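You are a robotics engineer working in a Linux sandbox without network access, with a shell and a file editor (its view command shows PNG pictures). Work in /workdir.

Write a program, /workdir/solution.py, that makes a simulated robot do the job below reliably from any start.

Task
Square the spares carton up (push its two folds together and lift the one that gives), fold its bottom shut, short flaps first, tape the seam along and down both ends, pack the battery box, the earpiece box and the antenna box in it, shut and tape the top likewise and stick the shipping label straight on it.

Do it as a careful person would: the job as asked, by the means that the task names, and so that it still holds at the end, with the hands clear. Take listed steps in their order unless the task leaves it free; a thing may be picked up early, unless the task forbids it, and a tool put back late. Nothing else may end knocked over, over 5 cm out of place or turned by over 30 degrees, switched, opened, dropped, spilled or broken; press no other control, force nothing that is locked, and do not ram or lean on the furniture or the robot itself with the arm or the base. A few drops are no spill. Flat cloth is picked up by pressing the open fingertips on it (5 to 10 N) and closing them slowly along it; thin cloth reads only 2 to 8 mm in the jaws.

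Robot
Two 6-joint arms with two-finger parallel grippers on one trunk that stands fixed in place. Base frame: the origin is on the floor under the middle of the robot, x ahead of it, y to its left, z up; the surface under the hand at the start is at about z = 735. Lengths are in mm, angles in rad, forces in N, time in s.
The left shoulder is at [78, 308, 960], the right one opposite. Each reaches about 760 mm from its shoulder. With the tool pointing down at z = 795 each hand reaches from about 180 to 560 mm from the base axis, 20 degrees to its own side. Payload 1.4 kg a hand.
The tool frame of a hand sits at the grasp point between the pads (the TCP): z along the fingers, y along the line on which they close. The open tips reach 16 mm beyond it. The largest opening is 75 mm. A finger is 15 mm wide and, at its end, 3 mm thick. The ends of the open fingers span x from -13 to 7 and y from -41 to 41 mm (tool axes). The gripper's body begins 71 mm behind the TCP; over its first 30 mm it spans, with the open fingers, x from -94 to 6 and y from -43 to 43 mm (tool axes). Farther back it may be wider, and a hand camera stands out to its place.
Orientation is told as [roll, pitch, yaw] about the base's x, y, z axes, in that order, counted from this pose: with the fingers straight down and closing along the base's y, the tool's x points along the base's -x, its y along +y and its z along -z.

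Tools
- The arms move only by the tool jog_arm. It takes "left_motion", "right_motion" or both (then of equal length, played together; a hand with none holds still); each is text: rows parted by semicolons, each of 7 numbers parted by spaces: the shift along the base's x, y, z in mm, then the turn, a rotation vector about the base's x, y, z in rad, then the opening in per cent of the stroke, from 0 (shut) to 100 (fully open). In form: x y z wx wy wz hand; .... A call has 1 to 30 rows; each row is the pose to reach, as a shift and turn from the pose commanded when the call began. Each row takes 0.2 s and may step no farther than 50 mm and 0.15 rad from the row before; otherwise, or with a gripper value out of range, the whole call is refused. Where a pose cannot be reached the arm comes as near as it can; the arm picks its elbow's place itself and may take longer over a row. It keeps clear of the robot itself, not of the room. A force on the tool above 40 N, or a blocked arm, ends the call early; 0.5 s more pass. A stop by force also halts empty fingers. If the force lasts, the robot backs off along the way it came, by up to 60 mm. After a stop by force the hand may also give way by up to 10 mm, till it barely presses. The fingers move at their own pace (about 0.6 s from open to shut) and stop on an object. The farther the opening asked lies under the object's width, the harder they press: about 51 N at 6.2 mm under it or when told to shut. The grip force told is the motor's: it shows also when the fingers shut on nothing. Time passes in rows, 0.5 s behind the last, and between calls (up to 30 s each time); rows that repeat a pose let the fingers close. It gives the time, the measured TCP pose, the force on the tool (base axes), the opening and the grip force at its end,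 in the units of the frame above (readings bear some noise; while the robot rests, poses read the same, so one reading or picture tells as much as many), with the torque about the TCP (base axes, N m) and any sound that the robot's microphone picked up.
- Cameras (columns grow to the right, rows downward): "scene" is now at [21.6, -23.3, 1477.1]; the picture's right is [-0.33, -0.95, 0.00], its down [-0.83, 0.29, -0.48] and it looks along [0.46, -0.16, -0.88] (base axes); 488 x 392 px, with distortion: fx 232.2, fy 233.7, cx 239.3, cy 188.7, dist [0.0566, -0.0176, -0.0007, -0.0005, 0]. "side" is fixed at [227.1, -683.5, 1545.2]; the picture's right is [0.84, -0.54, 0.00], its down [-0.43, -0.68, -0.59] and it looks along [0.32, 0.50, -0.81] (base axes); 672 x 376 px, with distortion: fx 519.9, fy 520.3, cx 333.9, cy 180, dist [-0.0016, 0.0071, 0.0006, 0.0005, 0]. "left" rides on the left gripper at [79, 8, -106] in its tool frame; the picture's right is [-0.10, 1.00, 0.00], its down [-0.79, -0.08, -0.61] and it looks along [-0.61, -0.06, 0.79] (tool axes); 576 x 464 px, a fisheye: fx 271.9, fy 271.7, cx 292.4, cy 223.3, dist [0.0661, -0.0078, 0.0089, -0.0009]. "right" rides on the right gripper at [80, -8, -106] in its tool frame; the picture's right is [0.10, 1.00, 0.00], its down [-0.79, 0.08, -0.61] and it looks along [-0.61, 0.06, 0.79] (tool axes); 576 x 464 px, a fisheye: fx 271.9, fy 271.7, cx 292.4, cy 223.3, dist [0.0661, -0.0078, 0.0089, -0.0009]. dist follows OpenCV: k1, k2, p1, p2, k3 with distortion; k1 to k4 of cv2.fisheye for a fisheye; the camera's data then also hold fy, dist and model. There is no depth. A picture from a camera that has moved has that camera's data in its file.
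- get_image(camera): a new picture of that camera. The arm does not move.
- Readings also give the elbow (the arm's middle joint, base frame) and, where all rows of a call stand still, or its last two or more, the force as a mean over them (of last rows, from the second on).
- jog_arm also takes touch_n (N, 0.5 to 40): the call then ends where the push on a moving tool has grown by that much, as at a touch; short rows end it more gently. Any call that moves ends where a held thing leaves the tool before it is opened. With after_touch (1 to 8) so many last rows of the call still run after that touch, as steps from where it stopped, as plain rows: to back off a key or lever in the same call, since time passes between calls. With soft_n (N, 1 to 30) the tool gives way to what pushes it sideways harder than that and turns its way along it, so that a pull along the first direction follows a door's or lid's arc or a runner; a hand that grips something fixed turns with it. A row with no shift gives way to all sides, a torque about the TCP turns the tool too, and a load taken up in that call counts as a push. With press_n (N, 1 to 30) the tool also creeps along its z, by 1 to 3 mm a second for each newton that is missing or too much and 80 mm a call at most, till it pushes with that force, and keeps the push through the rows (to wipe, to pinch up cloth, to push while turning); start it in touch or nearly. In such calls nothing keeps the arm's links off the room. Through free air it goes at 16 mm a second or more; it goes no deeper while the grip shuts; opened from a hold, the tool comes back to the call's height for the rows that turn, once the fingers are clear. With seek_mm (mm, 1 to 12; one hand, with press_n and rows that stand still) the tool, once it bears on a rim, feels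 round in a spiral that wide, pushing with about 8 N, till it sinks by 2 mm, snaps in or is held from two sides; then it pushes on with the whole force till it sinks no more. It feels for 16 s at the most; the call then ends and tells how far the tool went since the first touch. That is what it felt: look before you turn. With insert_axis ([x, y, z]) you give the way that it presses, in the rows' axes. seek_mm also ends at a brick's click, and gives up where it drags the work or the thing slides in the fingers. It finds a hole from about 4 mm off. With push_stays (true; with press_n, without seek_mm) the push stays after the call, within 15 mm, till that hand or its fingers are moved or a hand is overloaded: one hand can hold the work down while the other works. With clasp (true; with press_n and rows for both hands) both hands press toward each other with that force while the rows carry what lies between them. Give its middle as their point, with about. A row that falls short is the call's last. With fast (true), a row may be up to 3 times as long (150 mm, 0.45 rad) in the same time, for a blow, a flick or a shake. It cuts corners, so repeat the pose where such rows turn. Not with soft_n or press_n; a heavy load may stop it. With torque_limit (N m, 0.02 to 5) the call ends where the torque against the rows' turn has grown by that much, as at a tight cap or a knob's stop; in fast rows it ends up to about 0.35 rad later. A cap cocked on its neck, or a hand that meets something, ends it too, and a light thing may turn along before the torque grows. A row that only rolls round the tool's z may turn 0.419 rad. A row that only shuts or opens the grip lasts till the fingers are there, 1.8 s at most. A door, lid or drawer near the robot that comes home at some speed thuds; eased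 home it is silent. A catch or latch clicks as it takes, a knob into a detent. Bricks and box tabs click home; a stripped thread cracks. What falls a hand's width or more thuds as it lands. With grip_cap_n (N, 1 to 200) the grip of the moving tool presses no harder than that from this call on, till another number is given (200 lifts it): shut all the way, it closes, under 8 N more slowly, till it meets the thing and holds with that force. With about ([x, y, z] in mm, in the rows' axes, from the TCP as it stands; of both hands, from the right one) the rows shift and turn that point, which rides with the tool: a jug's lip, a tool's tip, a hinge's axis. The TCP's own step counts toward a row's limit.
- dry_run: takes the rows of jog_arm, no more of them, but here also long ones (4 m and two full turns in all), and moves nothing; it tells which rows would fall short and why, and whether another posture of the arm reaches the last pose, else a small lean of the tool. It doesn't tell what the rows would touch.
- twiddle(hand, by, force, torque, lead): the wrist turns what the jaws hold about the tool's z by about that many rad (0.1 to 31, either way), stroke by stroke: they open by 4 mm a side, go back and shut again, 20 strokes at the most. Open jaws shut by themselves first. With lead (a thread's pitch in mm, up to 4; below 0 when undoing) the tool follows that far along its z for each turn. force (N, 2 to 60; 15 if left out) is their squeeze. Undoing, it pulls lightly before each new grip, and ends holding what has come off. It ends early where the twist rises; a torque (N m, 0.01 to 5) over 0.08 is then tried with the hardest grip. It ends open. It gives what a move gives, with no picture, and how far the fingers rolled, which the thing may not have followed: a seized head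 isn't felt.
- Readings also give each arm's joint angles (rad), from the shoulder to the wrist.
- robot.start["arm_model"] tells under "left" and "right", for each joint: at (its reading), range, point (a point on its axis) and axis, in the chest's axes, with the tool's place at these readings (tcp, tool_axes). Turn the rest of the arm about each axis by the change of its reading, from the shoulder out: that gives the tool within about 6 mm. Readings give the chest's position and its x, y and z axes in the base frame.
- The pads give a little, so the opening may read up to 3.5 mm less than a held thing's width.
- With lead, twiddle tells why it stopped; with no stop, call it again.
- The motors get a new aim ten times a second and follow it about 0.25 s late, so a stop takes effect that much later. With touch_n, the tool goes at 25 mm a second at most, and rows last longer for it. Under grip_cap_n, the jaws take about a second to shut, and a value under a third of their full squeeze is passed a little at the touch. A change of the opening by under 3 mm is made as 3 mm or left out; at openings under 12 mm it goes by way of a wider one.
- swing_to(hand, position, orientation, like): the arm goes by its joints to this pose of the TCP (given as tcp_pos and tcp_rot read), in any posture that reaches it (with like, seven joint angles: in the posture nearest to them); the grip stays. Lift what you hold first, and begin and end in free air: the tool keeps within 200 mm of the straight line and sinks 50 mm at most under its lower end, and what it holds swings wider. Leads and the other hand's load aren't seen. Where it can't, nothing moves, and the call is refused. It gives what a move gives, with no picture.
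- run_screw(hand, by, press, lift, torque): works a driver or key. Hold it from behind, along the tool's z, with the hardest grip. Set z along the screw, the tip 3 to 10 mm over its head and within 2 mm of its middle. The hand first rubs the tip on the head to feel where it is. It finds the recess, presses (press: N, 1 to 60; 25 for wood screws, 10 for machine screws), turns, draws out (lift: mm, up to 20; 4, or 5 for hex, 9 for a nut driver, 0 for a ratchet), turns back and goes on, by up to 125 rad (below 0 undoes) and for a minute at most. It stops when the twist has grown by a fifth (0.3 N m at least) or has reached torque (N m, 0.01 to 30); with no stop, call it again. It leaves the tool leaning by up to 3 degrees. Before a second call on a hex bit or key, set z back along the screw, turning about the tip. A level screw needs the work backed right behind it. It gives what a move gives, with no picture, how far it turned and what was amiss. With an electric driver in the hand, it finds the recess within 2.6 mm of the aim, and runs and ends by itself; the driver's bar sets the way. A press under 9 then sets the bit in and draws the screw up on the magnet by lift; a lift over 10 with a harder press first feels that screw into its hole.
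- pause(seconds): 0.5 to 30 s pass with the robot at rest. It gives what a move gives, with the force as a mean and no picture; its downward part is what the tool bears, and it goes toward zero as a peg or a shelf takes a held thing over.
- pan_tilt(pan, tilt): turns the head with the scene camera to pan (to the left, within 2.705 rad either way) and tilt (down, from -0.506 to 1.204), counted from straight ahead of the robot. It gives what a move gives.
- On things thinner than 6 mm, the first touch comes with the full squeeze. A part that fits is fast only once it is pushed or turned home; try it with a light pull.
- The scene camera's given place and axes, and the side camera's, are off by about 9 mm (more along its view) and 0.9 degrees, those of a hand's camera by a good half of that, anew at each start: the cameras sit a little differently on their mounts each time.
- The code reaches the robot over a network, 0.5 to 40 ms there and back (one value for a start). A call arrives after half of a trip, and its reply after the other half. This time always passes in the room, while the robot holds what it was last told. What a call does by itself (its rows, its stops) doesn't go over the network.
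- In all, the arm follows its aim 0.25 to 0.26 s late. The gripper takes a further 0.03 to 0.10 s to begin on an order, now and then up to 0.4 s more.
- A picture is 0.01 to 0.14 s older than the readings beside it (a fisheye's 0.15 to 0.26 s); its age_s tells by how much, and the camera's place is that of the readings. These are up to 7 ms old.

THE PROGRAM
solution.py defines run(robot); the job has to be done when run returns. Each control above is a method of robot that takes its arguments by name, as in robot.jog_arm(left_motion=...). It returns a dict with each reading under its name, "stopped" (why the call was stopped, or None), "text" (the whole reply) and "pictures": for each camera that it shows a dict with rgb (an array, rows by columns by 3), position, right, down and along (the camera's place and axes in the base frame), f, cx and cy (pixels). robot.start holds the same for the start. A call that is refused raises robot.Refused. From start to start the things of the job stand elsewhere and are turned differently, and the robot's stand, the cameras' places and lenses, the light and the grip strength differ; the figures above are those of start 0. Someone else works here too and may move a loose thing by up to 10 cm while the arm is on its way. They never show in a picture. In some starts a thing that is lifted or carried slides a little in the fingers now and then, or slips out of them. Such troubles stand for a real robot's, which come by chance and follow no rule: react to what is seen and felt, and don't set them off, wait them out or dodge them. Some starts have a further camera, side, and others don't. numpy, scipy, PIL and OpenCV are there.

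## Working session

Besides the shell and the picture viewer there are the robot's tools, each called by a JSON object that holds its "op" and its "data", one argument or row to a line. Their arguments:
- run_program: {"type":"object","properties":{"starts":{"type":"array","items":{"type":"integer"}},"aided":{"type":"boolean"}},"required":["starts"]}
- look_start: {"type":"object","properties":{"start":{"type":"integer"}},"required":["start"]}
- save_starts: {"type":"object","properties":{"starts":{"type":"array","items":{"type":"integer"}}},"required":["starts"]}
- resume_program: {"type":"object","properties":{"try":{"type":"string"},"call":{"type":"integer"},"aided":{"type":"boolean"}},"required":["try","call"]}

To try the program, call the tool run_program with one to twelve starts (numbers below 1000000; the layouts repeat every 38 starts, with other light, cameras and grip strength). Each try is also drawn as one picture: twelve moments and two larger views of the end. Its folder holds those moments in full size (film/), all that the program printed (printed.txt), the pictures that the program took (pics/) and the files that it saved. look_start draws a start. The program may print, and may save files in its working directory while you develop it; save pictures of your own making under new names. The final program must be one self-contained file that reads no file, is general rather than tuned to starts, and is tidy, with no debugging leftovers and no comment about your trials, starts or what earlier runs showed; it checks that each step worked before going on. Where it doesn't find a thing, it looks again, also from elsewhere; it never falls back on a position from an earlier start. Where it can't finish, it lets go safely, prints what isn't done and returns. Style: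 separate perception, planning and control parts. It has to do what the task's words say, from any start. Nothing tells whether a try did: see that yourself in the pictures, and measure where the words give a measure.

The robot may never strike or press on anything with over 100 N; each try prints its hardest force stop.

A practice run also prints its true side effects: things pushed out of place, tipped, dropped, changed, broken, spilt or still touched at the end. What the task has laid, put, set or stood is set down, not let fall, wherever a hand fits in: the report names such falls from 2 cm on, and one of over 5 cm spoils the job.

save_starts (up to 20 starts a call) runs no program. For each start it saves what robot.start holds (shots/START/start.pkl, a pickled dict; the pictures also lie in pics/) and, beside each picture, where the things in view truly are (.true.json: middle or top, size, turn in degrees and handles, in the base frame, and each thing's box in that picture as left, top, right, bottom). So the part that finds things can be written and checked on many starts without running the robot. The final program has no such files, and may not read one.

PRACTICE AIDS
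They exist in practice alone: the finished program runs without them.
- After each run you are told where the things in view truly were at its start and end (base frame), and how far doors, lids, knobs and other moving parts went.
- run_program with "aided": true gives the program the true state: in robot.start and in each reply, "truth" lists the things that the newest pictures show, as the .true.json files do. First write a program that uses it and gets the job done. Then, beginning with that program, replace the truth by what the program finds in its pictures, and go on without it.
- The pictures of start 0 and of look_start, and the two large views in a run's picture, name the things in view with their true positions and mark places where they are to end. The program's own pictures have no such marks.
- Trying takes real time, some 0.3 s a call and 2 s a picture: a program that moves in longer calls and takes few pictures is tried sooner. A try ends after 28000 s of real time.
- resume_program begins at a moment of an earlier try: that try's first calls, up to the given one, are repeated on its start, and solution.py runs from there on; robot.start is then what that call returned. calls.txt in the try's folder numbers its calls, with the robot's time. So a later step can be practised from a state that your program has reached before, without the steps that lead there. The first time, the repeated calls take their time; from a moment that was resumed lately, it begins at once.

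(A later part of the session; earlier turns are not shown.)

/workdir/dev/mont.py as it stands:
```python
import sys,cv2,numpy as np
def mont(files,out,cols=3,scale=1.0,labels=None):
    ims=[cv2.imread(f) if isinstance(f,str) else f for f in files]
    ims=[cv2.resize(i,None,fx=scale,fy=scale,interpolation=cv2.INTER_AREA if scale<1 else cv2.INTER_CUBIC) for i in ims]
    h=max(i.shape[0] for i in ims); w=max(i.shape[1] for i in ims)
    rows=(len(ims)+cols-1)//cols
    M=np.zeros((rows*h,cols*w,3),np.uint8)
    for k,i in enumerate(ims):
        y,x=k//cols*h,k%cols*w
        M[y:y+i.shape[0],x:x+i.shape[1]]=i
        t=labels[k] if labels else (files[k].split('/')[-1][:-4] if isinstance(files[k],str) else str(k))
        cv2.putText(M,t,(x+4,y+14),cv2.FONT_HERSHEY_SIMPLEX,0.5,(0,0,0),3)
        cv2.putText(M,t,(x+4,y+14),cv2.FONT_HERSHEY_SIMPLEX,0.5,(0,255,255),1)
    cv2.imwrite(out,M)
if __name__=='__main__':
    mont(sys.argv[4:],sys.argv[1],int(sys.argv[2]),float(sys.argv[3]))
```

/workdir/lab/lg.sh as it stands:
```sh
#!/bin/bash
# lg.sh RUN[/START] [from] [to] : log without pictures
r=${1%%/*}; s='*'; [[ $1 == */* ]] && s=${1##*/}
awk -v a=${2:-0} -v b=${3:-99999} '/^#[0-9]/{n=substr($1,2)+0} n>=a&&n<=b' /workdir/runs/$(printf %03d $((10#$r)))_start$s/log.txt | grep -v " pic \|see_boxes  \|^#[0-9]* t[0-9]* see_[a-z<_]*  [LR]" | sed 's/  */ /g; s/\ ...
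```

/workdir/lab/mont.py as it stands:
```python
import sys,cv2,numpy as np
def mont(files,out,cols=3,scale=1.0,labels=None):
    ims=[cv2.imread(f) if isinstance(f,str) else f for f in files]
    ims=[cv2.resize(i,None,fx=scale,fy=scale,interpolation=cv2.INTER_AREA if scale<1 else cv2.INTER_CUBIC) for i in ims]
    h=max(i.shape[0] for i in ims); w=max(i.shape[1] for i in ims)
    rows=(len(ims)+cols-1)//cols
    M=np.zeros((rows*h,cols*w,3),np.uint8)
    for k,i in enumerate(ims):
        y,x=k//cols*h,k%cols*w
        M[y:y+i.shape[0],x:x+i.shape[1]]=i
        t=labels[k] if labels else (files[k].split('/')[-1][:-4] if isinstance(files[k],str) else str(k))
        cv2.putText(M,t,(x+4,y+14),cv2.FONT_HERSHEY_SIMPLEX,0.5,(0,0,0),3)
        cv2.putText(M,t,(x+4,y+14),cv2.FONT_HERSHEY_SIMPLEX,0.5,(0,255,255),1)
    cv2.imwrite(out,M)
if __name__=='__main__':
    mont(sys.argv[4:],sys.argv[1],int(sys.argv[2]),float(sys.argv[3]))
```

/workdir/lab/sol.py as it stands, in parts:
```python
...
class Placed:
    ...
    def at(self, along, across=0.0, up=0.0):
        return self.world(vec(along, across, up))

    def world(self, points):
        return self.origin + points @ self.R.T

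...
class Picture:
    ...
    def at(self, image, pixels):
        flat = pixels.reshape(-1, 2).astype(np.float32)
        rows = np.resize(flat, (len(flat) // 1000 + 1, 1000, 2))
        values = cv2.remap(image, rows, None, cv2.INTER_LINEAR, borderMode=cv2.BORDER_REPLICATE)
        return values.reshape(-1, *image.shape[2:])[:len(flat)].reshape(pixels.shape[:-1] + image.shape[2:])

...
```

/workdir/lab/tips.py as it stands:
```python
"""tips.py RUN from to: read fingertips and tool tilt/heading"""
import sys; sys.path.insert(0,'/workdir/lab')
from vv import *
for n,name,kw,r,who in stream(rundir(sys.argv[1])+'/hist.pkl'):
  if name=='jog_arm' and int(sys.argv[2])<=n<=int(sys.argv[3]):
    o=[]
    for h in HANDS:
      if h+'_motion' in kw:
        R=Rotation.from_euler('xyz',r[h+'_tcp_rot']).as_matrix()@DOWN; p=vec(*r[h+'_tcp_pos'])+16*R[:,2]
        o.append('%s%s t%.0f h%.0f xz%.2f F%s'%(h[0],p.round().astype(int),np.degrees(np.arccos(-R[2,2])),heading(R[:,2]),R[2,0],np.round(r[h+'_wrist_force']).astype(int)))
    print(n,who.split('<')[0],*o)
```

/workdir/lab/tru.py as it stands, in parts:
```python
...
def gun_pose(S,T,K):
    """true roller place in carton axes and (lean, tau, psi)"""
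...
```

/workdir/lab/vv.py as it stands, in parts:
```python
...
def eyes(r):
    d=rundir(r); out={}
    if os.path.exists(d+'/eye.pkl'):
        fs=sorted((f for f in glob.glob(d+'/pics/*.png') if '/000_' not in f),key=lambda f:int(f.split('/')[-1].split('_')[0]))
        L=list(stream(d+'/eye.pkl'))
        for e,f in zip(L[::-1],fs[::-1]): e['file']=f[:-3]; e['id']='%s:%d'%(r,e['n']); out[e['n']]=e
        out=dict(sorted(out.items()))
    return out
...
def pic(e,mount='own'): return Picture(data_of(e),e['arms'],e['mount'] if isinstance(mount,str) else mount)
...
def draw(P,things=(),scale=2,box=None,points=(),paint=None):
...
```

{"op": "run_program", "data": {
  "starts": [18,0,1,27],
  "aided": true
}}

```text
start 18: the program ran to its end; ended at 447 s after 316 calls; force stops 0; side effects: none; picture: runs/087_start18/film.png
truly, at the start (base frame, mm): spares carton middle [515.0, -261.0, 737.0], turned -92.0 degrees; battery box middle [454.0, -61.0, 749.0], turned -18.0 degrees; spares carton inside top [471.0, -259.0, 823.0], turned -92.0 degrees; earpiece box middle [604.0, -65.0, 751.0], turned -56.0 degrees; antenna box middle [442.0, 84.0, 748.0], turned 110.0 degrees; shipping label middle [718.0, 52.0, 810.0], turned -73.0 degrees; spares carton left bottom flap middle [426.0, -223.0, 744.0], turned to 0.0 degrees (shut 90.0, open 0.0); spares carton front bottom flap middle [421.0, -258.0, 737.0], turned to 0.0 degrees (shut 90.0, open 0.0); spares carton left wall middle [516.0, -226.0, 744.0], turned to 2.0 degrees (shut 90.0, open 0.0); spares carton back bottom flap middle [417.0, -428.0, 747.0], turned to 0.0 degrees (shut 90.0, open 0.0); spares carton right bottom flap middle [419.0, -463.0, 740.0], turned to -0.0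 degrees (shut 90.0, open 0.0); spares carton back wall middle [510.0, -430.0, 747.0], turned to 178.0 degrees (shut 90.0, open 0.0); spares carton left top flap middle [606.0, -228.0, 744.0], turned to 0.0 degrees (shut 90.0, open 0.0); spares carton front top flap middle [609.0, -263.0, 737.0], turned to 0.0 degrees (shut 90.0, open 0.0); spares carton right wall middle [509.0, -466.0, 740.0], turned to 2.0 degrees (shut 90.0, open 0.0); spares carton back top flap middle [604.0, -433.0, 747.0], turned to 0.0 degrees (shut 90.0, open 0.0)
truly, at the end (base frame, mm): battery box middle [454.0, -61.0, 749.0], turned -18.0 degrees; spares carton inside top [402.0, -267.0, 823.0], turned -91.0 degrees; earpiece box middle [558.0, 126.0, 751.0], turned -56.0 degrees; antenna box middle [472.0, 128.0, 748.0], turned 106.0 degrees; shipping label middle [718.0, 52.0, 810.0], turned -73.0 degrees; spares carton right bottom flap middle [352.0, -471.0, 740.0], turned to -0.0 degrees (shut 90.0, open 0.0); spares carton back bottom flap middle [349.0, -435.0, 747.0], turned to 0.0 degrees (shut 90.0, open 0.0); spares carton right wall middle [442.0, -473.0, 740.0], turned to 2.0 degrees (shut 90.0, open 0.0); spares carton back wall middle [443.0, -438.0, 747.0], turned to 178.0 degrees (shut 90.0, open 0.0); red tape gun middle [496.0, -684.0, 764.0], turned 14.0 degrees; spares carton right top flap middle [532.0, -475.0, 740.0], turned to -0.0 degrees (shut 90.0, open 0.0); spares carton back top flap middle [536.0, -440.0, 747.0], turned to 0.0 degrees (shut 90.0, open 0.0); spares carton front bottom flap middle [353.0, -266.0, 737.0], turned to 0.0 degrees (shut 90.0, open 0.0); spares carton left bottom flap middle [358.0, -230.0, 744.0], turned to 0.0 degrees (shut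 90.0, open 0.0); spares carton left wall middle [448.0, -233.0, 744.0], turned to 2.0 degrees (shut 90.0, open 0.0)
truly, parts that move: spares carton left bottom flap turns from 90 (shut) to 0 (open) degrees: 0 at the start, 0 to 0 on the way, 0 at the end; spares carton front bottom flap turns from 90 (shut) to 0 (open) degrees: 0 at the start, 0 to 0 on the way, 0 at the end; spares carton left wall turns from 90 (shut) to 0 (open) degrees: 2 at the start, 2 to 2 on the way, 2 at the end; spares carton back bottom flap turns from 90 (shut) to 0 (open) degrees: 0 at the start, 0 to 0 on the way, 0 at the end; spares carton right bottom flap turns from 90 (shut) to 0 (open) degrees: -0 at the start, -0 to -0 on the way, -0 at the end; spares carton back wall turns from 90 (shut) to 0 (open) degrees: 178 at the start, 178 to 178 on the way, 178 at the end; spares carton left top flap turns from 90 (shut) to 0 (open) degrees: 0 at the start, 0 to 0 on the way, 0 at the end; spares carton front top flap turns from 90 (shut) to 0 (open) degrees: 0 at the start, 0 to 0 on the way, 0 at the end
#313 Not done: square the carton up; stand the carton on end; fold the bottom shut; tape the bo

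start 0: the program ran to its end; ended at 640 s after 302 calls; force stops 0; side effects: none; picture: runs/087_start0/film.png
truly, at the start (base frame, mm): battery box middle [464.0, -25.0, 749.0], turned 2.0 degrees; spares carton inside top [455.0, -195.0, 823.0], turned -90.0 degrees; earpiece box middle [484.0, 137.0, 751.0], turned 156.0 degrees; antenna box middle [388.0, 114.0, 748.0], turned -113.0 degrees; shipping label middle [650.0, 50.0, 810.0], turned -90.0 degrees; spares carton left bottom flap middle [410.0, -160.0, 744.0], turned to 0.0 degrees (shut 90.0, open 0.0); spares carton front bottom flap middle [406.0, -195.0, 737.0], turned to 0.0 degrees (shut 90.0, open 0.0); spares carton left wall middle [500.0, -160.0, 744.0], turned to 2.0 degrees (shut 90.0, open 0.0); spares carton back bottom flap middle [406.0, -365.0, 747.0], turned to 0.0 degrees (shut 90.0, open 0.0); spares carton right bottom flap middle [410.0, -400.0, 740.0], turned to -0.0 degrees (shut 90.0, open 0.0); spares carton back wall middle [500.0, -365.0, 747.0], turned to 178.0 degrees (shut 90.0, open 0.0); spares carton left top flap middle [590.0, -160.0, 744.0], turned to 0.0 degrees (shut 90.0, open 0.0); spares carton front top flap middle [594.0, -195.0, 737.0], turned to 0.0 degrees (shut 90.0, open 0.0); spares carton right wall middle [500.0, -400.0, 740.0], turned to 2.0 degrees (shut 90.0, open 0.0); spares carton back top flap middle [594.0, -365.0, 747.0], turned to 0.0 degrees (shut 90.0, open 0.0)
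truly, at the end (base frame, mm): spares carton middle [414.0, -255.0, 871.0], turned -44.0 degrees; battery box middle [546.0, 70.0, 749.0], turned -3.0 degrees; spares carton inside top [474.0, -192.0, 916.0], turned -44.0 degrees; earpiece box middle [511.0, 178.0, 751.0], turned 154.0 degrees; antenna box middle [388.0, 114.0, 748.0], turned -113.0 degrees; shipping label middle [650.0, 50.0, 810.0], turned -90.0 degrees; red tape gun middle [432.0, -622.0, 764.0], turned 38.0 degrees; spares carton front bottom flap middle [414.0, -255.0, 965.0], turned to 0.0 degrees (shut 90.0, open 0.0); spares carton front top flap middle [415.0, -254.0, 778.0], turned to 1.3 degrees (shut 90.0, open 0.0); spares carton right bottom flap middle [534.0, -247.0, 924.0], turned to 81.8 degrees (shut 90.0, open 0.0); spares carton right wall middle [564.0, -278.0, 871.0], turned to 88.2 degrees (shut 90.0, open 0.0); spares carton left bottom flap middle [418.0, -140.0, 926.0], turned to 80.0 degrees (shut 90.0, open 0.0); spares carton right top flap middle [564.0, -278.0, 782.0], turned to 0.1 degrees (shut 90.0, open 0.0)
truly, parts that move: spares carton left bottom flap turns from 90 (shut) to 0 (open) degrees: 0 at the start, -0.7 to 137.4 on the way, 80 at the end; spares carton front bottom flap turns from 90 (shut) to 0 (open) degrees: 0 at the start, 0 to 0.1 on the way, 0 at the end; spares carton left wall turns from 90 (shut) to 0 (open) degrees: 2 at the start, 2 to 135 on the way, 88.2 at the end; spares carton back bottom flap turns from 90 (shut) to 0 (open) degrees: 0 at the start, -11 to 15.2 on the way, 3.6 at the end; spares carton right bottom flap turns from 90 (shut) to 0 (open) degrees: -0 at the start, -0 to 140.8 on the way, 81.8 at the end; spares carton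 back wall turns from 90 (shut) to 0 (open) degrees: 178 at the start, 45 to 178 on the way, 91.8 at the end; spares carton left top flap turns from 90 (shut) to 0 (open) degrees: 0 at the start, -0.1 to 0 on the way, -0.1 at the end; spares carton front top flap turns from 90 (shut) to 0 (open) degrees: 0 at the start, 0 to 2.2 on the way, 1.3 at the end
#191 Trouble: the right hand cannot reach [ 410. -109. 1006.].
#300 Not done: fold the bottom shut; tape the bottom; turn the carton over; pack the boxes; fol

start 1: the program ran to its end; ended at 1053 s after 804 calls; force stops 0; side effects: none; picture: runs/087_start1/film.png
truly, at the start (base frame, mm): battery box middle [393.0, 47.0, 749.0], turned 164.0 degrees; spares carton inside top [483.0, -117.0, 823.0], turned -118.0 degrees; earpiece box middle [531.0, 100.0, 751.0], turned 120.0 degrees; antenna box middle [410.0, 171.0, 748.0], turned 145.0 degrees; shipping label middle [673.0, 112.0, 810.0], turned -71.0 degrees; spares carton back bottom flap middle [360.0, -244.0, 747.0], turned to 0.0 degrees (shut 90.0, open 0.0); spares carton front bottom flap middle [440.0, -94.0, 737.0], turned to 0.0 degrees (shut 90.0, open 0.0); spares carton left bottom flap middle [460.0, -65.0, 744.0], turned to 0.0 degrees (shut 90.0, open 0.0); spares carton right bottom flap middle [347.0, -277.0, 740.0], turned to -0.0 degrees (shut 90.0, open 0.0); spares carton back wall middle [443.0, -288.0, 747.0], turned to 178.0 degrees (shut 90.0, open 0.0); spares carton left wall middle [539.0, -107.0, 744.0], turned to 2.0 degrees (shut 90.0, open 0.0); spares carton right wall middle [426.0, -319.0, 740.0], turned to 2.0 degrees (shut 90.0, open 0.0); spares carton back top flap middle [525.0,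 -332.0, 747.0], turned to 0.0 degrees (shut 90.0, open 0.0); spares carton front top flap middle [605.0, -183.0, 737.0], turned to 0.0 degrees (shut 90.0, open 0.0); spares carton left top flap middle [619.0, -150.0, 744.0], turned to 0.0 degrees (shut 90.0, open 0.0); spares carton right top flap middle [505.0, -362.0, 740.0], turned to -0.0 degrees (shut 90.0, open 0.0)
truly, at the end (base frame, mm): spares carton middle [426.0, -242.0, 871.0], turned -41.0 degrees; battery box middle [343.0, 135.0, 749.0], turned 172.0 degrees; spares carton inside top [483.0, -176.0, 916.0], turned -41.0 degrees; earpiece box middle [534.0, 125.0, 751.0], turned 118.0 degrees; antenna box middle [409.0, 195.0, 748.0], turned 146.0 degrees; shipping label middle [673.0, 112.0, 810.0], turned -71.0 degrees; red tape gun middle [467.0, -590.0, 764.0], turned 36.0 degrees; spares carton front bottom flap middle [455.0, -209.0, 922.0], turned to 90.3 degrees (shut 90.0, open 0.0); spares carton front top flap middle [427.0, -241.0, 778.0], turned to 0.9 degrees (shut 90.0, open 0.0); spares carton right bottom flap middle [539.0, -227.0, 918.0], turned to 90.0 degrees (shut 90.0, open 0.0); spares carton right wall middle [573.0, -254.0, 871.0], turned to 92.0 degrees (shut 90.0, open 0.0); spares carton left bottom flap middle [422.0, -122.0, 918.0], turned to 90.0 degrees (shut 90.0, open 0.0)
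truly, parts that move: spares carton back bottom flap turns from 90 (shut) to 0 (open) degrees: 0 at the start, -10.3 to 90.3 on the way, 90.3 at the end; spares carton front bottom flap turns from 90 (shut) to 0 (open) degrees: 0 at the start, -0.1 to 90.3 on the way, 90.3 at the end; spares carton left bottom flap turns from 90 (shut) to 0 (open) degrees: 0 at the start, 0 to 148.9 on the way, 90 at the end; spares carton right bottom flap turns from 90 (shut) to 0 (open) degrees: -0 at the start, -0 to 147.5 on the way, 90 at the end; spares carton back wall turns from 90 (shut) to 0 (open) degrees: 178 at the start, 47.4 to 178 on the way, 88 at the end; spares carton left wall turns from 90 (shut) to 0 (open) degrees: 2 at the start, 2 to 132.6 on the way, 92 at the end; spares carton right wall turns from 90 (shut) to 0 (open) degrees: 2 at the start, 2 to 132.6 on the way, 92 at the end; spares carton back top flap turns from 90 (shut) to 0 (open) degrees: 0 at the start, -0.6 to 3.5 on the way, 1 at the end
#136 Trouble: a fingertip slipped off its fold.
#209 Trouble: a fingertip slipped off its fold.
#802 Not done: tape the bottom; turn the carton over; pack the boxes; fold the top shut; tape t

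start 27: the program ran to its end; ended at 967 s after 700 calls; force stops 0; side effects: none; picture: runs/087_start27/film.png
truly, at the start (base frame, mm): spares carton middle [400.0, -195.0, 737.0], turned -90.0 degrees; battery box middle [413.0, -3.0, 749.0], turned -147.0 degrees; spares carton inside top [355.0, -195.0, 823.0], turned -90.0 degrees; earpiece box middle [492.0, 173.0, 751.0], turned 6.0 degrees; antenna box middle [275.0, 130.0, 748.0], turned -44.0 degrees; shipping label middle [550.0, 50.0, 810.0], turned -90.0 degrees; spares carton left bottom flap middle [310.0, -160.0, 744.0], turned to 0.0 degrees (shut 90.0, open 0.0); spares carton front bottom flap middle [306.0, -195.0, 737.0], turned to 0.0 degrees (shut 90.0, open 0.0); spares carton left wall middle [400.0, -160.0, 744.0], turned to 2.0 degrees (shut 90.0, open 0.0); spares carton back bottom flap middle [306.0, -365.0, 747.0], turned to 0.0 degrees (shut 90.0, open 0.0); spares carton left top flap middle [490.0, -160.0, 744.0], turned to 0.0 degrees (shut 90.0, open 0.0); spares carton front top flap middle [494.0, -195.0, 737.0], turned to 0.0 degrees (shut 90.0, open 0.0); spares carton back wall middle [400.0, -365.0, 747.0], turned to 178.0 degrees (shut 90.0, open 0.0); spares carton right bottom flap middle [310.0, -400.0, 740.0], turned to -0.0 degrees (shut 90.0, open 0.0); spares carton right wall middle [400.0, -400.0, 740.0], turned to 2.0 degrees (shut 90.0, open 0.0); spares carton back top flap middle [494.0, -365.0, 747.0], turned to 0.0 degrees (shut 90.0, open 0.0)
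truly, at the end (base frame, mm): spares carton middle [422.0, -300.0, 871.0], turned -27.0 degrees; battery box middle [261.0, 17.0, 749.0], turned -125.0 degrees; spares carton inside top [461.0, -223.0, 916.0], turned -27.0 degrees; earpiece box middle [478.0, 173.0, 751.0], turned 6.0 degrees; antenna box middle [275.0, 130.0, 748.0], turned -44.0 degrees; shipping label middle [550.0, 50.0, 810.0], turned -90.0 degrees; red tape gun middle [368.0, -664.0, 764.0], turned 42.0 degrees; spares carton front bottom flap middle [442.0, -262.0, 922.0], turned to 90.3 degrees (shut 90.0, open 0.0); spares carton front top flap middle [422.0, -300.0, 778.0], turned to 0.4 degrees (shut 90.0, open 0.0); spares carton left bottom flap middle [392.0, -189.0, 918.0], turned to 90.0 degrees (shut 90.0, open 0.0); spares carton right bottom flap middle [534.0, -258.0, 918.0], turned to 90.4 degrees (shut 90.0, open 0.0); spares carton left wall middle [354.0, -169.0, 871.0], turned to 88.6 degrees (shut 90.0, open 0.0); spares carton right wall middle [572.0, -278.0, 871.0], turned to 88.6 degrees (shut 90.0, open 0.0); spares carton back bottom flap middle [485.0, -186.0, 922.0], turned to 90.3 degrees (shut 90.0, open 0.0); spares carton left top flap middle [354.0, -169.0, 782.0], turned to -0.2 degrees (shut 90.0, open 0.0); spares carton right top flap middle [572.0, -278.0, 782.0], turned to -0.0 degrees (shut 90.0, open 0.0)
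truly, parts that move: spares carton left bottom flap turns from 90 (shut) to 0 (open) degrees: 0 at the start, 0 to 143.6 on the way, 90 at the end; spares carton front bottom flap turns from 90 (shut) to 0 (open) degrees: 0 at the start, -0.4 to 90.3 on the way, 90.3 at the end; spares carton left wall turns from 90 (shut) to 0 (open) degrees: 2 at the start, 2 to 135 on the way, 88.6 at the end; spares carton back bottom flap turns from 90 (shut) to 0 (open) degrees: 0 at the start, -9.4 to 90.3 on the way, 90.3 at the end; spares carton left top flap turns from 90 (shut) to 0 (open) degrees: 0 at the start, -0.2 to 0.3 on the way, -0.2 at the end; spares carton front top flap turns from 90 (shut) to 0 (open) degrees: 0 at the start, -0.2 to 2.3 on the way, 0.4 at the end; spares carton back wall turns from 90 (shut) to 0 (open) degrees: 178 at the start, 45 to 178 on the way, 91.4 at the end; spares carton right bottom flap turns from 90 (shut) to 0 (open) degrees: -0 at the start, -0 to 150.5 on the way, 90.4 at the end
#123 Trouble: a fingertip slipped off its fold.
#155 Trouble: a fingertip slipped off its fold.
#382 Trouble: the right hand cannot reach [ 601. -296. 1156.].
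```

```bash
cd /workdir && cat > lab/sum.sh <<'E'
#!/bin/bash
# sum.sh RUN : steps and troubles of each start
for d in /workdir/runs/$(printf %03d $((10#$1)))_start*; do echo -n "${d##*start}: "; awk '/^== END/{printf "END %s %s %s",$3,$4,$6; next} /^==/{for(i=1;i<=NF;i++) if($i~/^@/) c=$i; if($2!=l) printf "| %s%s ",$2,c; else printf "%s ",c; l=$2} /^!!/{s=$0; sub(/^!! (Trouble: )?/,"",s); printf "[%s] ",substr(s,1,70)} /Error/{printf "[%s] ",$0}' $d/log.txt; echo; done
E
chmod +x lab/sum.sh; lab/sum.sh 87; grep -h FLAW runs/087*/log.txt
```

```text
0: @0 | 1@66 @75 | 2@77 @87 @98 @110 @123 @153 | 3@156 @163 | 4@165 @174 @182 [the right hand cannot reach [ 410. -109. 1006.].] @194 @202 @208 @216 @222 @230 @236 @244 @250 @258 @264 @272 @278 @286 @292 [Not done: fold the bottom shut; tape the bottom; turn the carton over;] END @301 t637 real624
1: @0 | 1@66 @75 | 2@77 @87 @98 @110 @123 [a fingertip slipped off its fold.] @142 [FALLBACK battery box] @169 [FALLBACK battery box] @196 [a fingertip slipped off its fold.] @215 [FALLBACK battery box] @243 @273 | 3@276 @283 | 4@285 @294 @304 @312 @318 @324 | 5@326 @419 @515 @611 @707 [Not done: tape the bottom; turn the carton over; pack the boxes; fold ] END @803 t1050 real1407
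18: @0 | 1@66 @73 @83 | 2@85 @95 @106 @118 @131 @144 @157 @170 @183 @196 @209 @222 @235 @248 @261 @274 @287 @300 [Not done: square the carton up; stand the carton on end; fold the bott] END @315 t444 real430
27: @0 | 1@66 @75 | 2@77 @87 @98 @110 [a fingertip slipped off its fold.] @129 @142 [a fingertip slipped off its fold.] @161 @174 @204 | 3@207 @214 | 4@216 @225 @235 @243 @249 @255 @261 | 5@263 [FALLBACK carton] @361 [FALLBACK carton] [the right hand cannot reach [ 601. -296. 1156.].] @393 [FALLBACK carton] @495 [FALLBACK carton] @596 [FALLBACK carton] [Not done: tape the bottom; turn the carton over; pack the boxes; fold ] END @699 t964 real1380
   FLAW left 10 [-0.1  1.7 -0.6  2.5  0.6 -1.8] [15.1 14.7  0.5] [-0.5 -2.2 -1.2]
   FLAW right 10 [-1.  -1.   2.1 -2.5  0.4 -1. ] [-3.7 11.3  2.1] [-2.   0.2  9.9]
   FLAW left 10 [ 0.8  0.1  0.7 -0.6  2.   0.1] [ 3.3  2.2 -5.9] [-5.1 -0.3 -2. ]
   FLAW right 10 [ 0.2 -0.1  0.5 -3.  -0.9  2.1] [-6.1 -3.   2.5] [ 2.6 -1.9  2. ]
   FLAW left 10 [-0.7 -0.1 -1.6 -4.9 -3.4 -6.1] [-26.1   5.2 -13.7] [-3.6 -3.5  3.1]
   FLAW right 10 [ 0.6 -0.1  1.  -0.8  0.3 -0.2] [ 5.7 -3.5  1.6] [ 3.2 -3.9 -3.2]
   FLAW left 10 [ 0.2 -0.8  2.1 -1.4  2.3 -0.7] [ 8.5  6.1 -4.5] [-0.9 -4.1 -2.8]
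   FLAW right 10 [-0.5 -0.5  0.4  2.6  0.9 -0.5] [11.   5.2 -4.6] [-0.2 -2.4  7.6]
```

```bash
cd /workdir && export OMP_NUM_THREADS=1 PYTHONPATH=$PYTHONPATH:lab:tmp; lab/lg.sh 87/18 106 144 | grep -v "SEE .* box"; lab/lg.sh 87/1 123 142| grep -v "SEE .* box"; python3 lab/tips.py 87/1 128 137;  python3 lab/tips.py 87/27 115 124; grep -h "SEE carton" runs/087_start27/log.txt | sed -n 8,13p
```

```text
#106 t132 drag L[472 138 812] F[0 0 -2] 
== 2 square the carton up @106 t132 cpu17 real141
 SEE carton 516 -259 -91.1 <1.7 | true None
#112 t141 drag L[521 -178 787] F[8 -7 -2] 
#113 t144 drag R[504 -489 800] F[0 0 0] 
#115 t145 drag L[522 -178 752] F[7 -7 -2] R[507 -490 766] F[1 -1 0] 
#116 t146 drag L[518 -175 746] F[6 -6 3] R[506 -490 764] F[0 0 4] 
#117 t148 drag L[480 -178 742] F[6 -4 2] R[475 -496 764] F[5 0 3] 
#118 t150 drag L[480 -181 780] F[-1 2 -1] R[467 -493 795] F[-2 1 -1] 
== 2 square the carton up @118 t150 cpu19 real158
 SEE carton 482 -262 -88.6 <1.0 | true None
#125 t162 drag L[480 -178 785] F[5 -7 -2] 
#126 t164 drag R[477 -492 799] F[-4 1 0] 
#128 t165 drag L[478 -178 751] F[1 -2 1] R[478 -494 766] F[4 -1 0] 
#129 t166 drag L[476 -173 742] F[1 -1 5] R[477 -493 764] F[0 1 5] 
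#130 t168 drag L[458 -176 740] F[5 -2 3] R[459 -498 765] F[4 0 4] 
#131 t169 drag L[458 -180 779] F[6 -7 -2] R[451 -496 796] F[1 0 -2] 
== 2 square the carton up @131 t169 cpu21 real177
 SEE carton 466 -264 -88.3 <1.1 | true None
#138 t181 drag L[463 -179 785] F[5 -6 -1] 
#139 t184 drag R[461 -494 799] F[0 -2 1] 
#141 t185 drag L[462 -179 750] F[-4 4 1] R[463 -495 765] F[-2 1 2] 
#142 t186 drag L[459 -175 742] F[3 -2 4] R[462 -495 764] F[-1 0 7] 
#143 t187 drag L[449 -177 740] F[0 2 6] R[451 -498 764] F[4 1 3] 
#144 t189 drag L[451 -180 779] F[2 -2 -2] R[443 -496 795] F[-1 1 -1] 
== 2 square the carton up @144 t189 cpu23 real196
#123 t152 drag L[437 -105 801] F[-1 2 0] R[448 -405 792] F[0 0 0] | 451 -169 -90.0 <2.0
== 2 square the carton up @123 t152 cpu19 real158
 SEE carton 453 -166 -89.4 <1.5 | true 451 -169 -90.0 <2.0
#130 t163 raise_wall L[447 -14 815] F[-6 2 2] 
#131 t164 raise_wall R[450 -478 817] F[-4 2 1] 
#133 t166 raise_wall L[444 -18 749] F[0 1 1] R[449 -472 752] F[0 0 4] 
#134 t167 raise_wall L[443 -42 752] F[-4 2 1] R[451 -459 752] F[5 -4 1] 
#135 t168 raise_wall L[444 -46 756] F[-1 6 1] R[450 -455 752] F[5 -9 4] | 451 -168 -90.0 <2.0
#136 t170 raise_wall L[421 -146 824] F[-2 1 0] R[416 -320 759] F[-4 -1 0] | 456 -28 -98.0 <2.0
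!! Trouble: a fingertip slipped off its fold.
#137 t173 let_go L[448 -45 762] F[0 0 0] 
#138 t174 let_go L[442 -17 802] F[3 -2 -1] | 456 -27 -98.0 <2.0
#139 t176 let_go L[440 -5 872] F[-2 0 -3] 
#140 t179 let_go R[449 -456 755] F[0 0 0] 
#141 t180 let_go R[445 -454 809] F[-4 1 0] 
#142 t182 let_go R[444 -452 884] F[-2 0 -2] 
== 2 square the carton up @142 t182 cpu21 real188
130 raise_wall l[449 -23 802] t34 h-77 xz-0.03 F[-6  2  2]
131 raise_wall r[ 450 -479  801] t4 h-84 xz-0.00 F[-4  2  1]
133 raise_wall l[445 -26 735] t32 h-78 xz-0.01 F[0 1 1] r[ 449 -473  736] t4 h-83 xz-0.00 F[0 0 4]
134 raise_wall l[445 -50 739] t34 h-78 xz-0.02 F[-4  2  1] r[ 451 -461  736] t5 h-83 xz-0.01 F[ 5 -4  1]
135 raise_wall l[446 -55 742] t34 h-78 xz-0.02 F[-1  6  1] r[ 450 -456  736] t4 h-80 xz-0.01 F[ 5 -9  4]
136 raise_wall l[ 422 -159  815] t55 h-86 xz-0.08 F[-2  1  0] r[ 413 -314  745] t24 h113 xz0.15 F[-4 -1  0]
137 let_go l[450 -54 748] t35 h-77 xz-0.03 F[0 0 0]
117 raise_wall l[417 -78 799] t33 h-77 xz-0.03 F[-6  5  1]
118 raise_wall r[ 418 -535  801] t7 h-39 xz-0.10 F[-2  0  1]
120 raise_wall l[417 -78 758] t32 h-76 xz-0.04 F[-11   6  14] r[ 419 -525  737] t7 h-37 xz-0.10 F[-2  0  3]
121 raise_wall l[420 -84 759] t30 h-75 xz-0.02 F[-8  9 13] r[ 421 -510  736] t7 h-38 xz-0.10 F[ 2 -3  2]
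122 raise_wall l[ 414 -131  760] t39 h-78 xz-0.05 F[ 1  0 -1] r[ 420 -488  736] t5 h-3 xz-0.09 F[ 2 -4  3]
123 raise_wall l[ 394 -211  828] t57 h-84 xz-0.12 F[ 3 -1 -2] r[ 360 -394  740] t20 h113 xz0.14 F[-5 -8  0]
124 let_go l[ 418 -113  749] t37 h-78 xz-0.04 F[ 2 -2  0]
   SEE carton 400 -193 -89.9 <1.1 | true 400 -195 -90.0 <2.0
   SEE carton 418 -215 -89.9 <0.4 | true 418 -216 -90.0 <2.0
   SEE carton 422 -110 -99.4 <-0.3 | true 419 -110 -100.0 <2.0
   SEE carton 420 -216 -90.4 <0.6 | true 420 -217 -91.0 <2.0
   SEE carton 422 -109 -100.2 <0.0 | true 421 -109 -101.0 <2.0
   SEE carton 421 -217 -89.7 <0.2 | true 419 -218 -90.0 <2.0
```

```bash
cd /workdir && export OMP_NUM_THREADS=1 PYTHONPATH=$PYTHONPATH:lab:tmp; lab/lg.sh 87/27 77 116 | grep "SEE batt\|drag\|=="; python3 - <<'E'
from vv import *
E=eyes('87/27'); E1=eyes('87/1'); E2=eyes('87/18')
def near(E,n): return E[min(E,key=lambda k:abs(k-n))]
L=[near(E,119),near(E1,160),near(E2,127)]
mont([draw(pic(e),list(e['things'].values()),2,(90,60,400,300)) for e in L],'/tmp/v.png',3,1,[e['id'] for e in L])
E
```

```text
== 2 square the carton up @77 t84 cpu11 real93
 SEE battery box 414 -2 31.6 | true 413 -3 -147.0
#82 t90 drag L[413 -2 821] F[-1 2 2] 
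#84 t91 drag L[414 -3 787] F[1 -1 1] 
#85 t92 drag L[412 -1 782] F[2 -1 4] 
#86 t96 drag L[268 -6 783] F[3 -1 3] 
#87 t98 drag L[266 -6 820] F[4 -4 -1] 
== 2 square the carton up @87 t98 cpu13 real109
 SEE battery box 271 -6 30.7 | true 271 -7 -147.0
#93 t105 drag L[488 180 826] F[-8 1 0] 
#95 t106 drag L[489 177 792] F[-3 1 1] 
#96 t107 drag L[483 178 783] F[0 0 2] 
#97 t108 drag L[467 178 784] F[5 0 1] 
#98 t110 drag L[473 177 821] F[-4 0 -2] 
== 2 square the carton up @98 t110 cpu15 real122
 SEE battery box 271 -6 30.8 | true 271 -7 -147.0
#104 t118 drag L[395 -125 799] F[2 -2 2] 
#105 t120 drag R[398 -428 802] F[4 -1 -1] 
#107 t121 drag L[397 -126 766] F[0 0 0] R[398 -428 768] F[-2 0 0] 
#108 t122 drag L[395 -125 763] F[1 -2 7] R[398 -427 768] F[-1 0 6] 
#109 t123 drag L[413 -149 764] F[-6 6 7] R[417 -454 768] F[-4 4 6] | 418 -216 -90.0 <2.0
#110 t125 drag L[417 -153 793] F[2 -3 -1] R[418 -456 799] F[-1 -1 -1] 
== 2 square the carton up @110 t125 cpu17 real139
 SEE battery box 272 -7 30.9 | true 271 -7 -147.0
```

View /tmp/v.png

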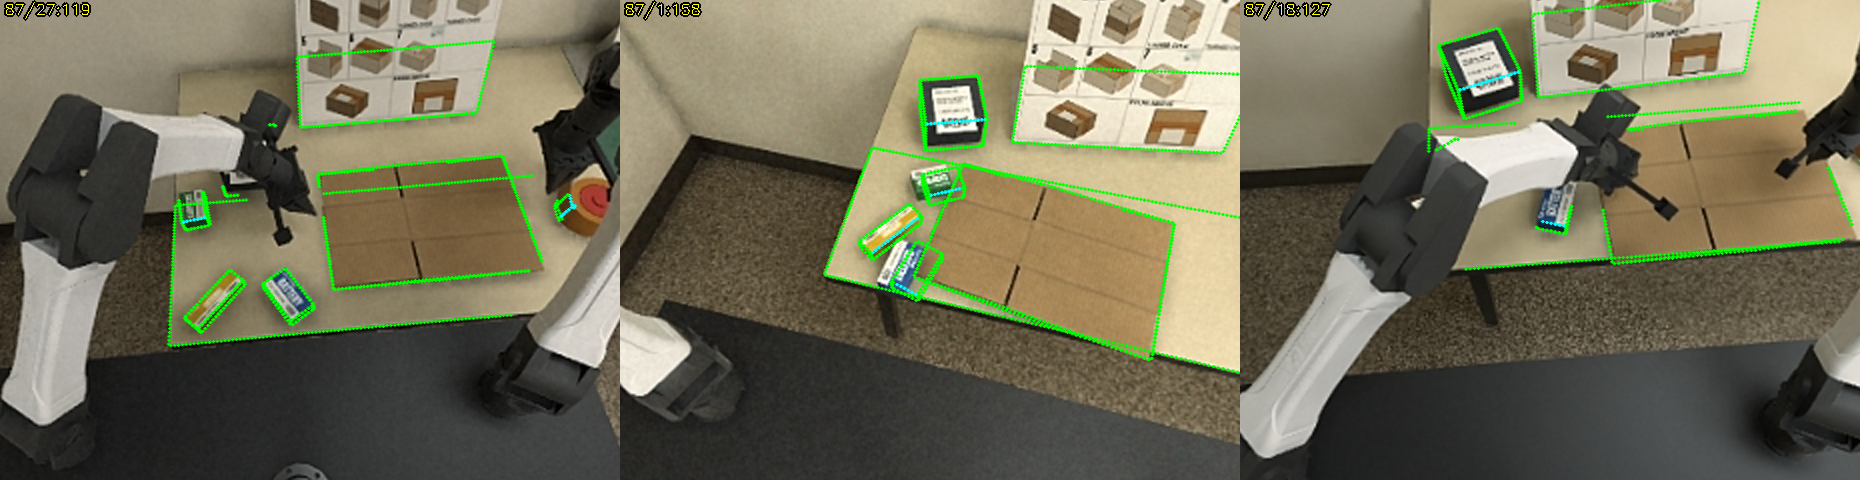

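```bash
cd /workdir && export OMP_NUM_THREADS=1 PYTHONPATH=$PYTHONPATH:lab:tmp; lab/lg.sh 87/0 165 174; lab/lg.sh 87/0 208 222 | cut -c1-120; W=170 lab/lg.sh 87/1 326 419 | grep "aim\|ROLLER\|SEE c\|heard" | sed 's/^#\([0-9]*\).*heard.: /   \1 /'
```

```text
 SEE carton 421 -152 -54.8 B sk-1.4 LRFB 1 2 0 2 | true 418 -154 -56.0 B sk0.0 LRFB -0 0 0 ?
== 4 fold the bottom shut @165 t280 cpu24 real298
 SEE carton 421 -152 -54.8 B sk-1.2 LRFB 1 3 0 3 | true 418 -154 -56.0 B sk0.0 LRFB -0 0 0 ?
#167 t286 fold_short_flap R[486 -276 1031] F[0 -1 0] | 418 -153 -56.0 B sk0.0 LRFB -0 0 0 2
#168 t290 fold_short_flap R[435 -207 945] F[0 -2 4] | 420 -152 -56.0 B sk0.0 LRFB -0 75 0 2
#169 t293 fold_short_flap R[438 -211 952] F[-1 -2 1] | 420 -152 -56.0 B sk0.0 LRFB -0 73 0 2
#170 t293 fold_short_flap R[439 -210 950] F[4 1 4] | 420 -152 -56.0 B sk0.0 LRFB -0 76 0 2
#171 t294 fold_short_flap R[439 -210 937] F[4 3 4] | 420 -152 -56.0 B sk0.0 LRFB -0 88 0 2
#172 t297 fold_short_flap R[454 -233 880] F[-1 1 3] | 425 -168 -52.0 B sk0.0 LRFB -0 141 0 2
#173 t306 fold_short_flap pause 
#174 t309 fold_short_flap R[439 -208 1008] F[3 4 0] | 425 -168 -52.0 B sk-0.1 LRFB -1 82 0 2
== 4 fold the bottom shut @174 t309 cpu25 real327
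#208 t396 fold_long_flap L[457 -132 1048] F[-4 5 -3] 
== 4 fold the bottom shut @208 t396 cpu33 real407
 SEE carton 473 -283 -39.2 B sk-3.4 LRFB 81 85 1 4 | true 471 -283 -38.0 B sk-1.9 LRFB 80 82 0 4
#211 t404 pinch L[451 -174 1054] F[0 0 1] w44.8 | 474 -284 -38.0 B sk-1.9 LRFB 80 82 0 4
#212 t405 pinch L[451 -176 1011] F[0 0 1] w44.8 
#213 t407 pinch L[451 -176 1010] F[-1 1 0] w2.9 | 470 -289 -38.0 B sk-1.4 LRFB 80 82 0 1
#214 t410 tow L[471 -79 1008] F[-2 2 -1] w2.6 | 482 -197 -41.0 B sk-1.4 LRFB 80 82 0 1
#215 t411 unpinch L[471 -76 1004] F[1 -2 -1] w45.4 | 482 -198 -41.0 B sk-1.5 LRFB 80 82 0 2
#216 t413 unpinch L[442 -50 1040] F[2 -2 0] w45.4 
== 4 fold the bottom shut @216 t413 cpu35 real423
 SEE carton 482 -195 -40.4 B sk-3.6 LRFB 80 84 1 2 | true 480 -197 -41.0 B sk-1.5 LRFB 80 82 0 ?
#219 t420 fold_long_flap L[490 -90 1047] F[-5 5 -1] | 482 -198 -41.0 B sk-1.5 LRFB 80 82 0 2
#220 t425 fold_long_flap L[436 -139 918] F[-3 7 0] | 464 -286 -38.0 B sk-1.8 LRFB 80 82 0 5
#221 t430 fold_long_flap pause 
#222 t432 fold_long_flap L[454 -140 1050] F[1 -1 0] | 462 -286 -37.0 B sk-1.8 LRFB 80 82 0 5
== 4 fold the bottom shut @222 t432 cpu36 real440
 SEE carton 481 -168 -41.4 B sk-1.7 LRFB 92 92 52 48 | true 480 -173 -42.0 B sk2.1 LRFB ? 89 53 ?
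 SEE carton 481 -169 -41.4 B sk-1.3 LRFB 90 90 90 90 | true 478 -170 -42.0 B sk2.0 LRFB 90 90 90 88
 ROLLER read [97.2 5.7 48.4] true [94.8 -2. 52. ] [15. 1.7 1.1]
 aim (161.5, -54, 14) read [169. 5. -43.] F [0. 0. -1.] true [169. 8. -40.] [16. 3. 1.]
   343 'rip'} | 476 -168 -42.0 B sk2.0 LRFB 90 90 90 89
 aim (136.5, -50, 14, -7) read [126. 4. -45.] F [-6. -1. -1.] true [136. 6. -40.] [14. 3. 1.]
   346 'rip'} | 471 -166 -42.0 B sk2.0 LRFB 90 90 90 89
 aim (136.5, -25, 14, -7) read [121. 1. -26.] F [-6. -1. 0.] true [135. 2. -22.] [13. 2. 3.]
 aim (136.5, -3, 16, -7) read [117. 1. -3.] F [-6. -1. -0.] true [133. 2. 0.] [15. 2. 5.]
   352 'rip'} | 476 -170 -42.0 B sk2.0 LRFB 90 90 90 90
 aim (115.5, 24, 24) read [123. -1. 36.] F [0. -0. -1.] true [123. 2. 40.] [25. 3. 1.]
   355 'rip'} 
 aim (115.5, 17, 26, 0, 8) read [111. -10. 12.] F [0. 0. -8.] true [113. -6. 17.] [26. 1. 1.]
   358 'rip'} 
 aim (90, 17, 31, -1, 8) read [85. -3. 11.] F [-1. 0. -8.] true [89. 0. 17.] [31. 1. 1.]
   361 'rip'} 
 aim (50, 17, 35, -1, 8) read [48. -3. 11.] F [-1. 0. -8.] true [51. 1. 18.] [35. 1. 0.]
   366 'rip'} 
 aim (10, 17, 37, -1, 8) read [5. 4. 11.] F [-1. -1. -7.] true [8. 6. 17.] [37. 1. 2.]
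   369 'rip, rip'} 
 aim (-35, 17, 38, -1, 8) read [-42. 2. 12.] F [-1. -1. -7.] true [-38. 4. 18.] [38. 1. 2.]
   372 'rip'} 
 aim (-80, 17, 41, -1, 8) read [-87. 0. 12.] F [-0. 0. -8.] true [-84. 3. 18.] [41. 1. 2.]
   376 'rip'} 
 aim (-115.5, 17, 41, -1, 8) read [-118. -3. 12.] F [-1. -0. -7.] true [-118. -3. 17.] [42. 1. 1.]
 aim (-148.5, -8, 43) read [-148. 8. 3.] F [1. 0. -2.] true [-144. 10. 4.] [43. 3. 1.]
   382 'snap'} | 478 -170 -42.0 B sk2.0 LRFB 90 90 90 90
 aim (-136.5, -8, 43, 6.5) read [-81. -32. 20.] F [1. -0. -2.] true [-77. -29. 23.] [53. -0. -5.]
 aim (-136.5, -26, 43, 6.5) read [-73. -13. 15.] F [1. 1. -4.] true [-71. -10. 18.] [54. 1. -6.]
   388 'rip'} 
 aim (-136.5, -50, 44, 6.5) read [-66. 2. 15.] F [1. 1. -7.] true [-62. 5. 18.] [57. 4. -7.]
 aim (-136.5, -50, 41, 6.5) read [-62. 4. 15.] F [0. 0. -6.] true [-59. 6. 19.] [55. 4. -6.]
   394 'rip'} 
 aim (-136.5, -50, 38, 6.5) read [-59. 6. 16.] F [-1. -0. -6.] true [-57. 8. 18.] [51. 5. -6.]
 aim (-136.5, -50, 35, 6.5) read [-58. 8. 16.] F [-0. -0. -6.] true [-56. 9. 18.] [48. 6. -7.]
 aim (-136.5, -50, 32, 6.5) read [-56. 9. 17.] F [-1. -0. -5.] true [-56. 8. 19.] [45. 7. -7.]
 aim (-136.5, -50, 29, 6.5) read [-57. 10. 17.] F [-0. -0. -5.] true [-53. 11. 19.] [42. 8. -6.]
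 aim (-136.5, -50, 26, 6.5) read [-54. 10. 17.] F [-1. -1. -4.] true [-53. 12. 20.] [39. 9. -6.]
   409 'rip, snap'} | 478 -169 -42.0 B sk2.0 LRFB 90 90 90 90
 aim (-171.5, 50, 35) read [-171. 4. 59.] F [-0. -1. -1.] true [-172. 4. 60.] [35. 4. 0.]
```

```bash
cd /workdir && export OMP_NUM_THREADS=1 PYTHONPATH=$PYTHONPATH:lab:tmp; grep -h "ROLLER" runs/087*/log.txt; python3 - <<'E'
from vv import *
ims=[];lab=[]
for r,ns in(('87/1',(353,362)),('87/27',(276,))):
  E=eyes(r)
  for n in ns:
    k=min((k for k in E if E[k]['cam']=='scene'),key=lambda k:abs(k-n)); k2=min((k for k in E if E[k]['cam']=='left'),key=lambda k:abs(k-n-1))
    e=E[k]; K=e['things']['carton']; g=gun_pose(S,e['truth'],K)
    ims.append(draw(pic(e),[K],3.5,(K.at(40,0,20),75),[K.world(g[0])] if g else [])); lab.append(e['id'])
    e=E[k2]; ims.append(draw(pic(e),[K],2,(160,100,422,362))); lab.append(e['id'])
mont(ims,'/tmp/v.png',3,1,lab)
E
```

```text
   ROLLER read [97.2  5.7 48.4] true [94.8 -2.  52. ] [15.   1.7  1.1]
   ROLLER read [97.2  8.  50.2] true [95.6 14.8 53. ] [15.4  7.   0.7]
   ROLLER read [96.5  7.1 48.3] true [95.5 23.8 49.3] [15.5  8.1  2.5]
   ROLLER read [97.2  6.5 48.1] true [95.  -1.1 50.1] [15.   2.   0.3]
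   ROLLER read [98.4  4.8 48.6] true [93.5  0.1 50.1] [14.8  2.2 -1.7]
   ROLLER read [98.9  5.  51.4] true [90.6  3.5 63. ] [14.9  1.2  2.2]
   ROLLER read [96.1  4.9 50.2] true [89.5  1.9 62. ] [14.9  1.2  1.2]
   ROLLER read [94.8  3.4 48.8] true [86.6 -0.2 59.2] [14.   1.   1.8]
   ROLLER read [93.3  3.3 48.2] true [85.1 -0.4 59.2] [14.   1.   1.8]
   ROLLER read [94.9  6.1 49.2] true [84.1 -1.3 59.4] [13.3  1.1  2.5]
```

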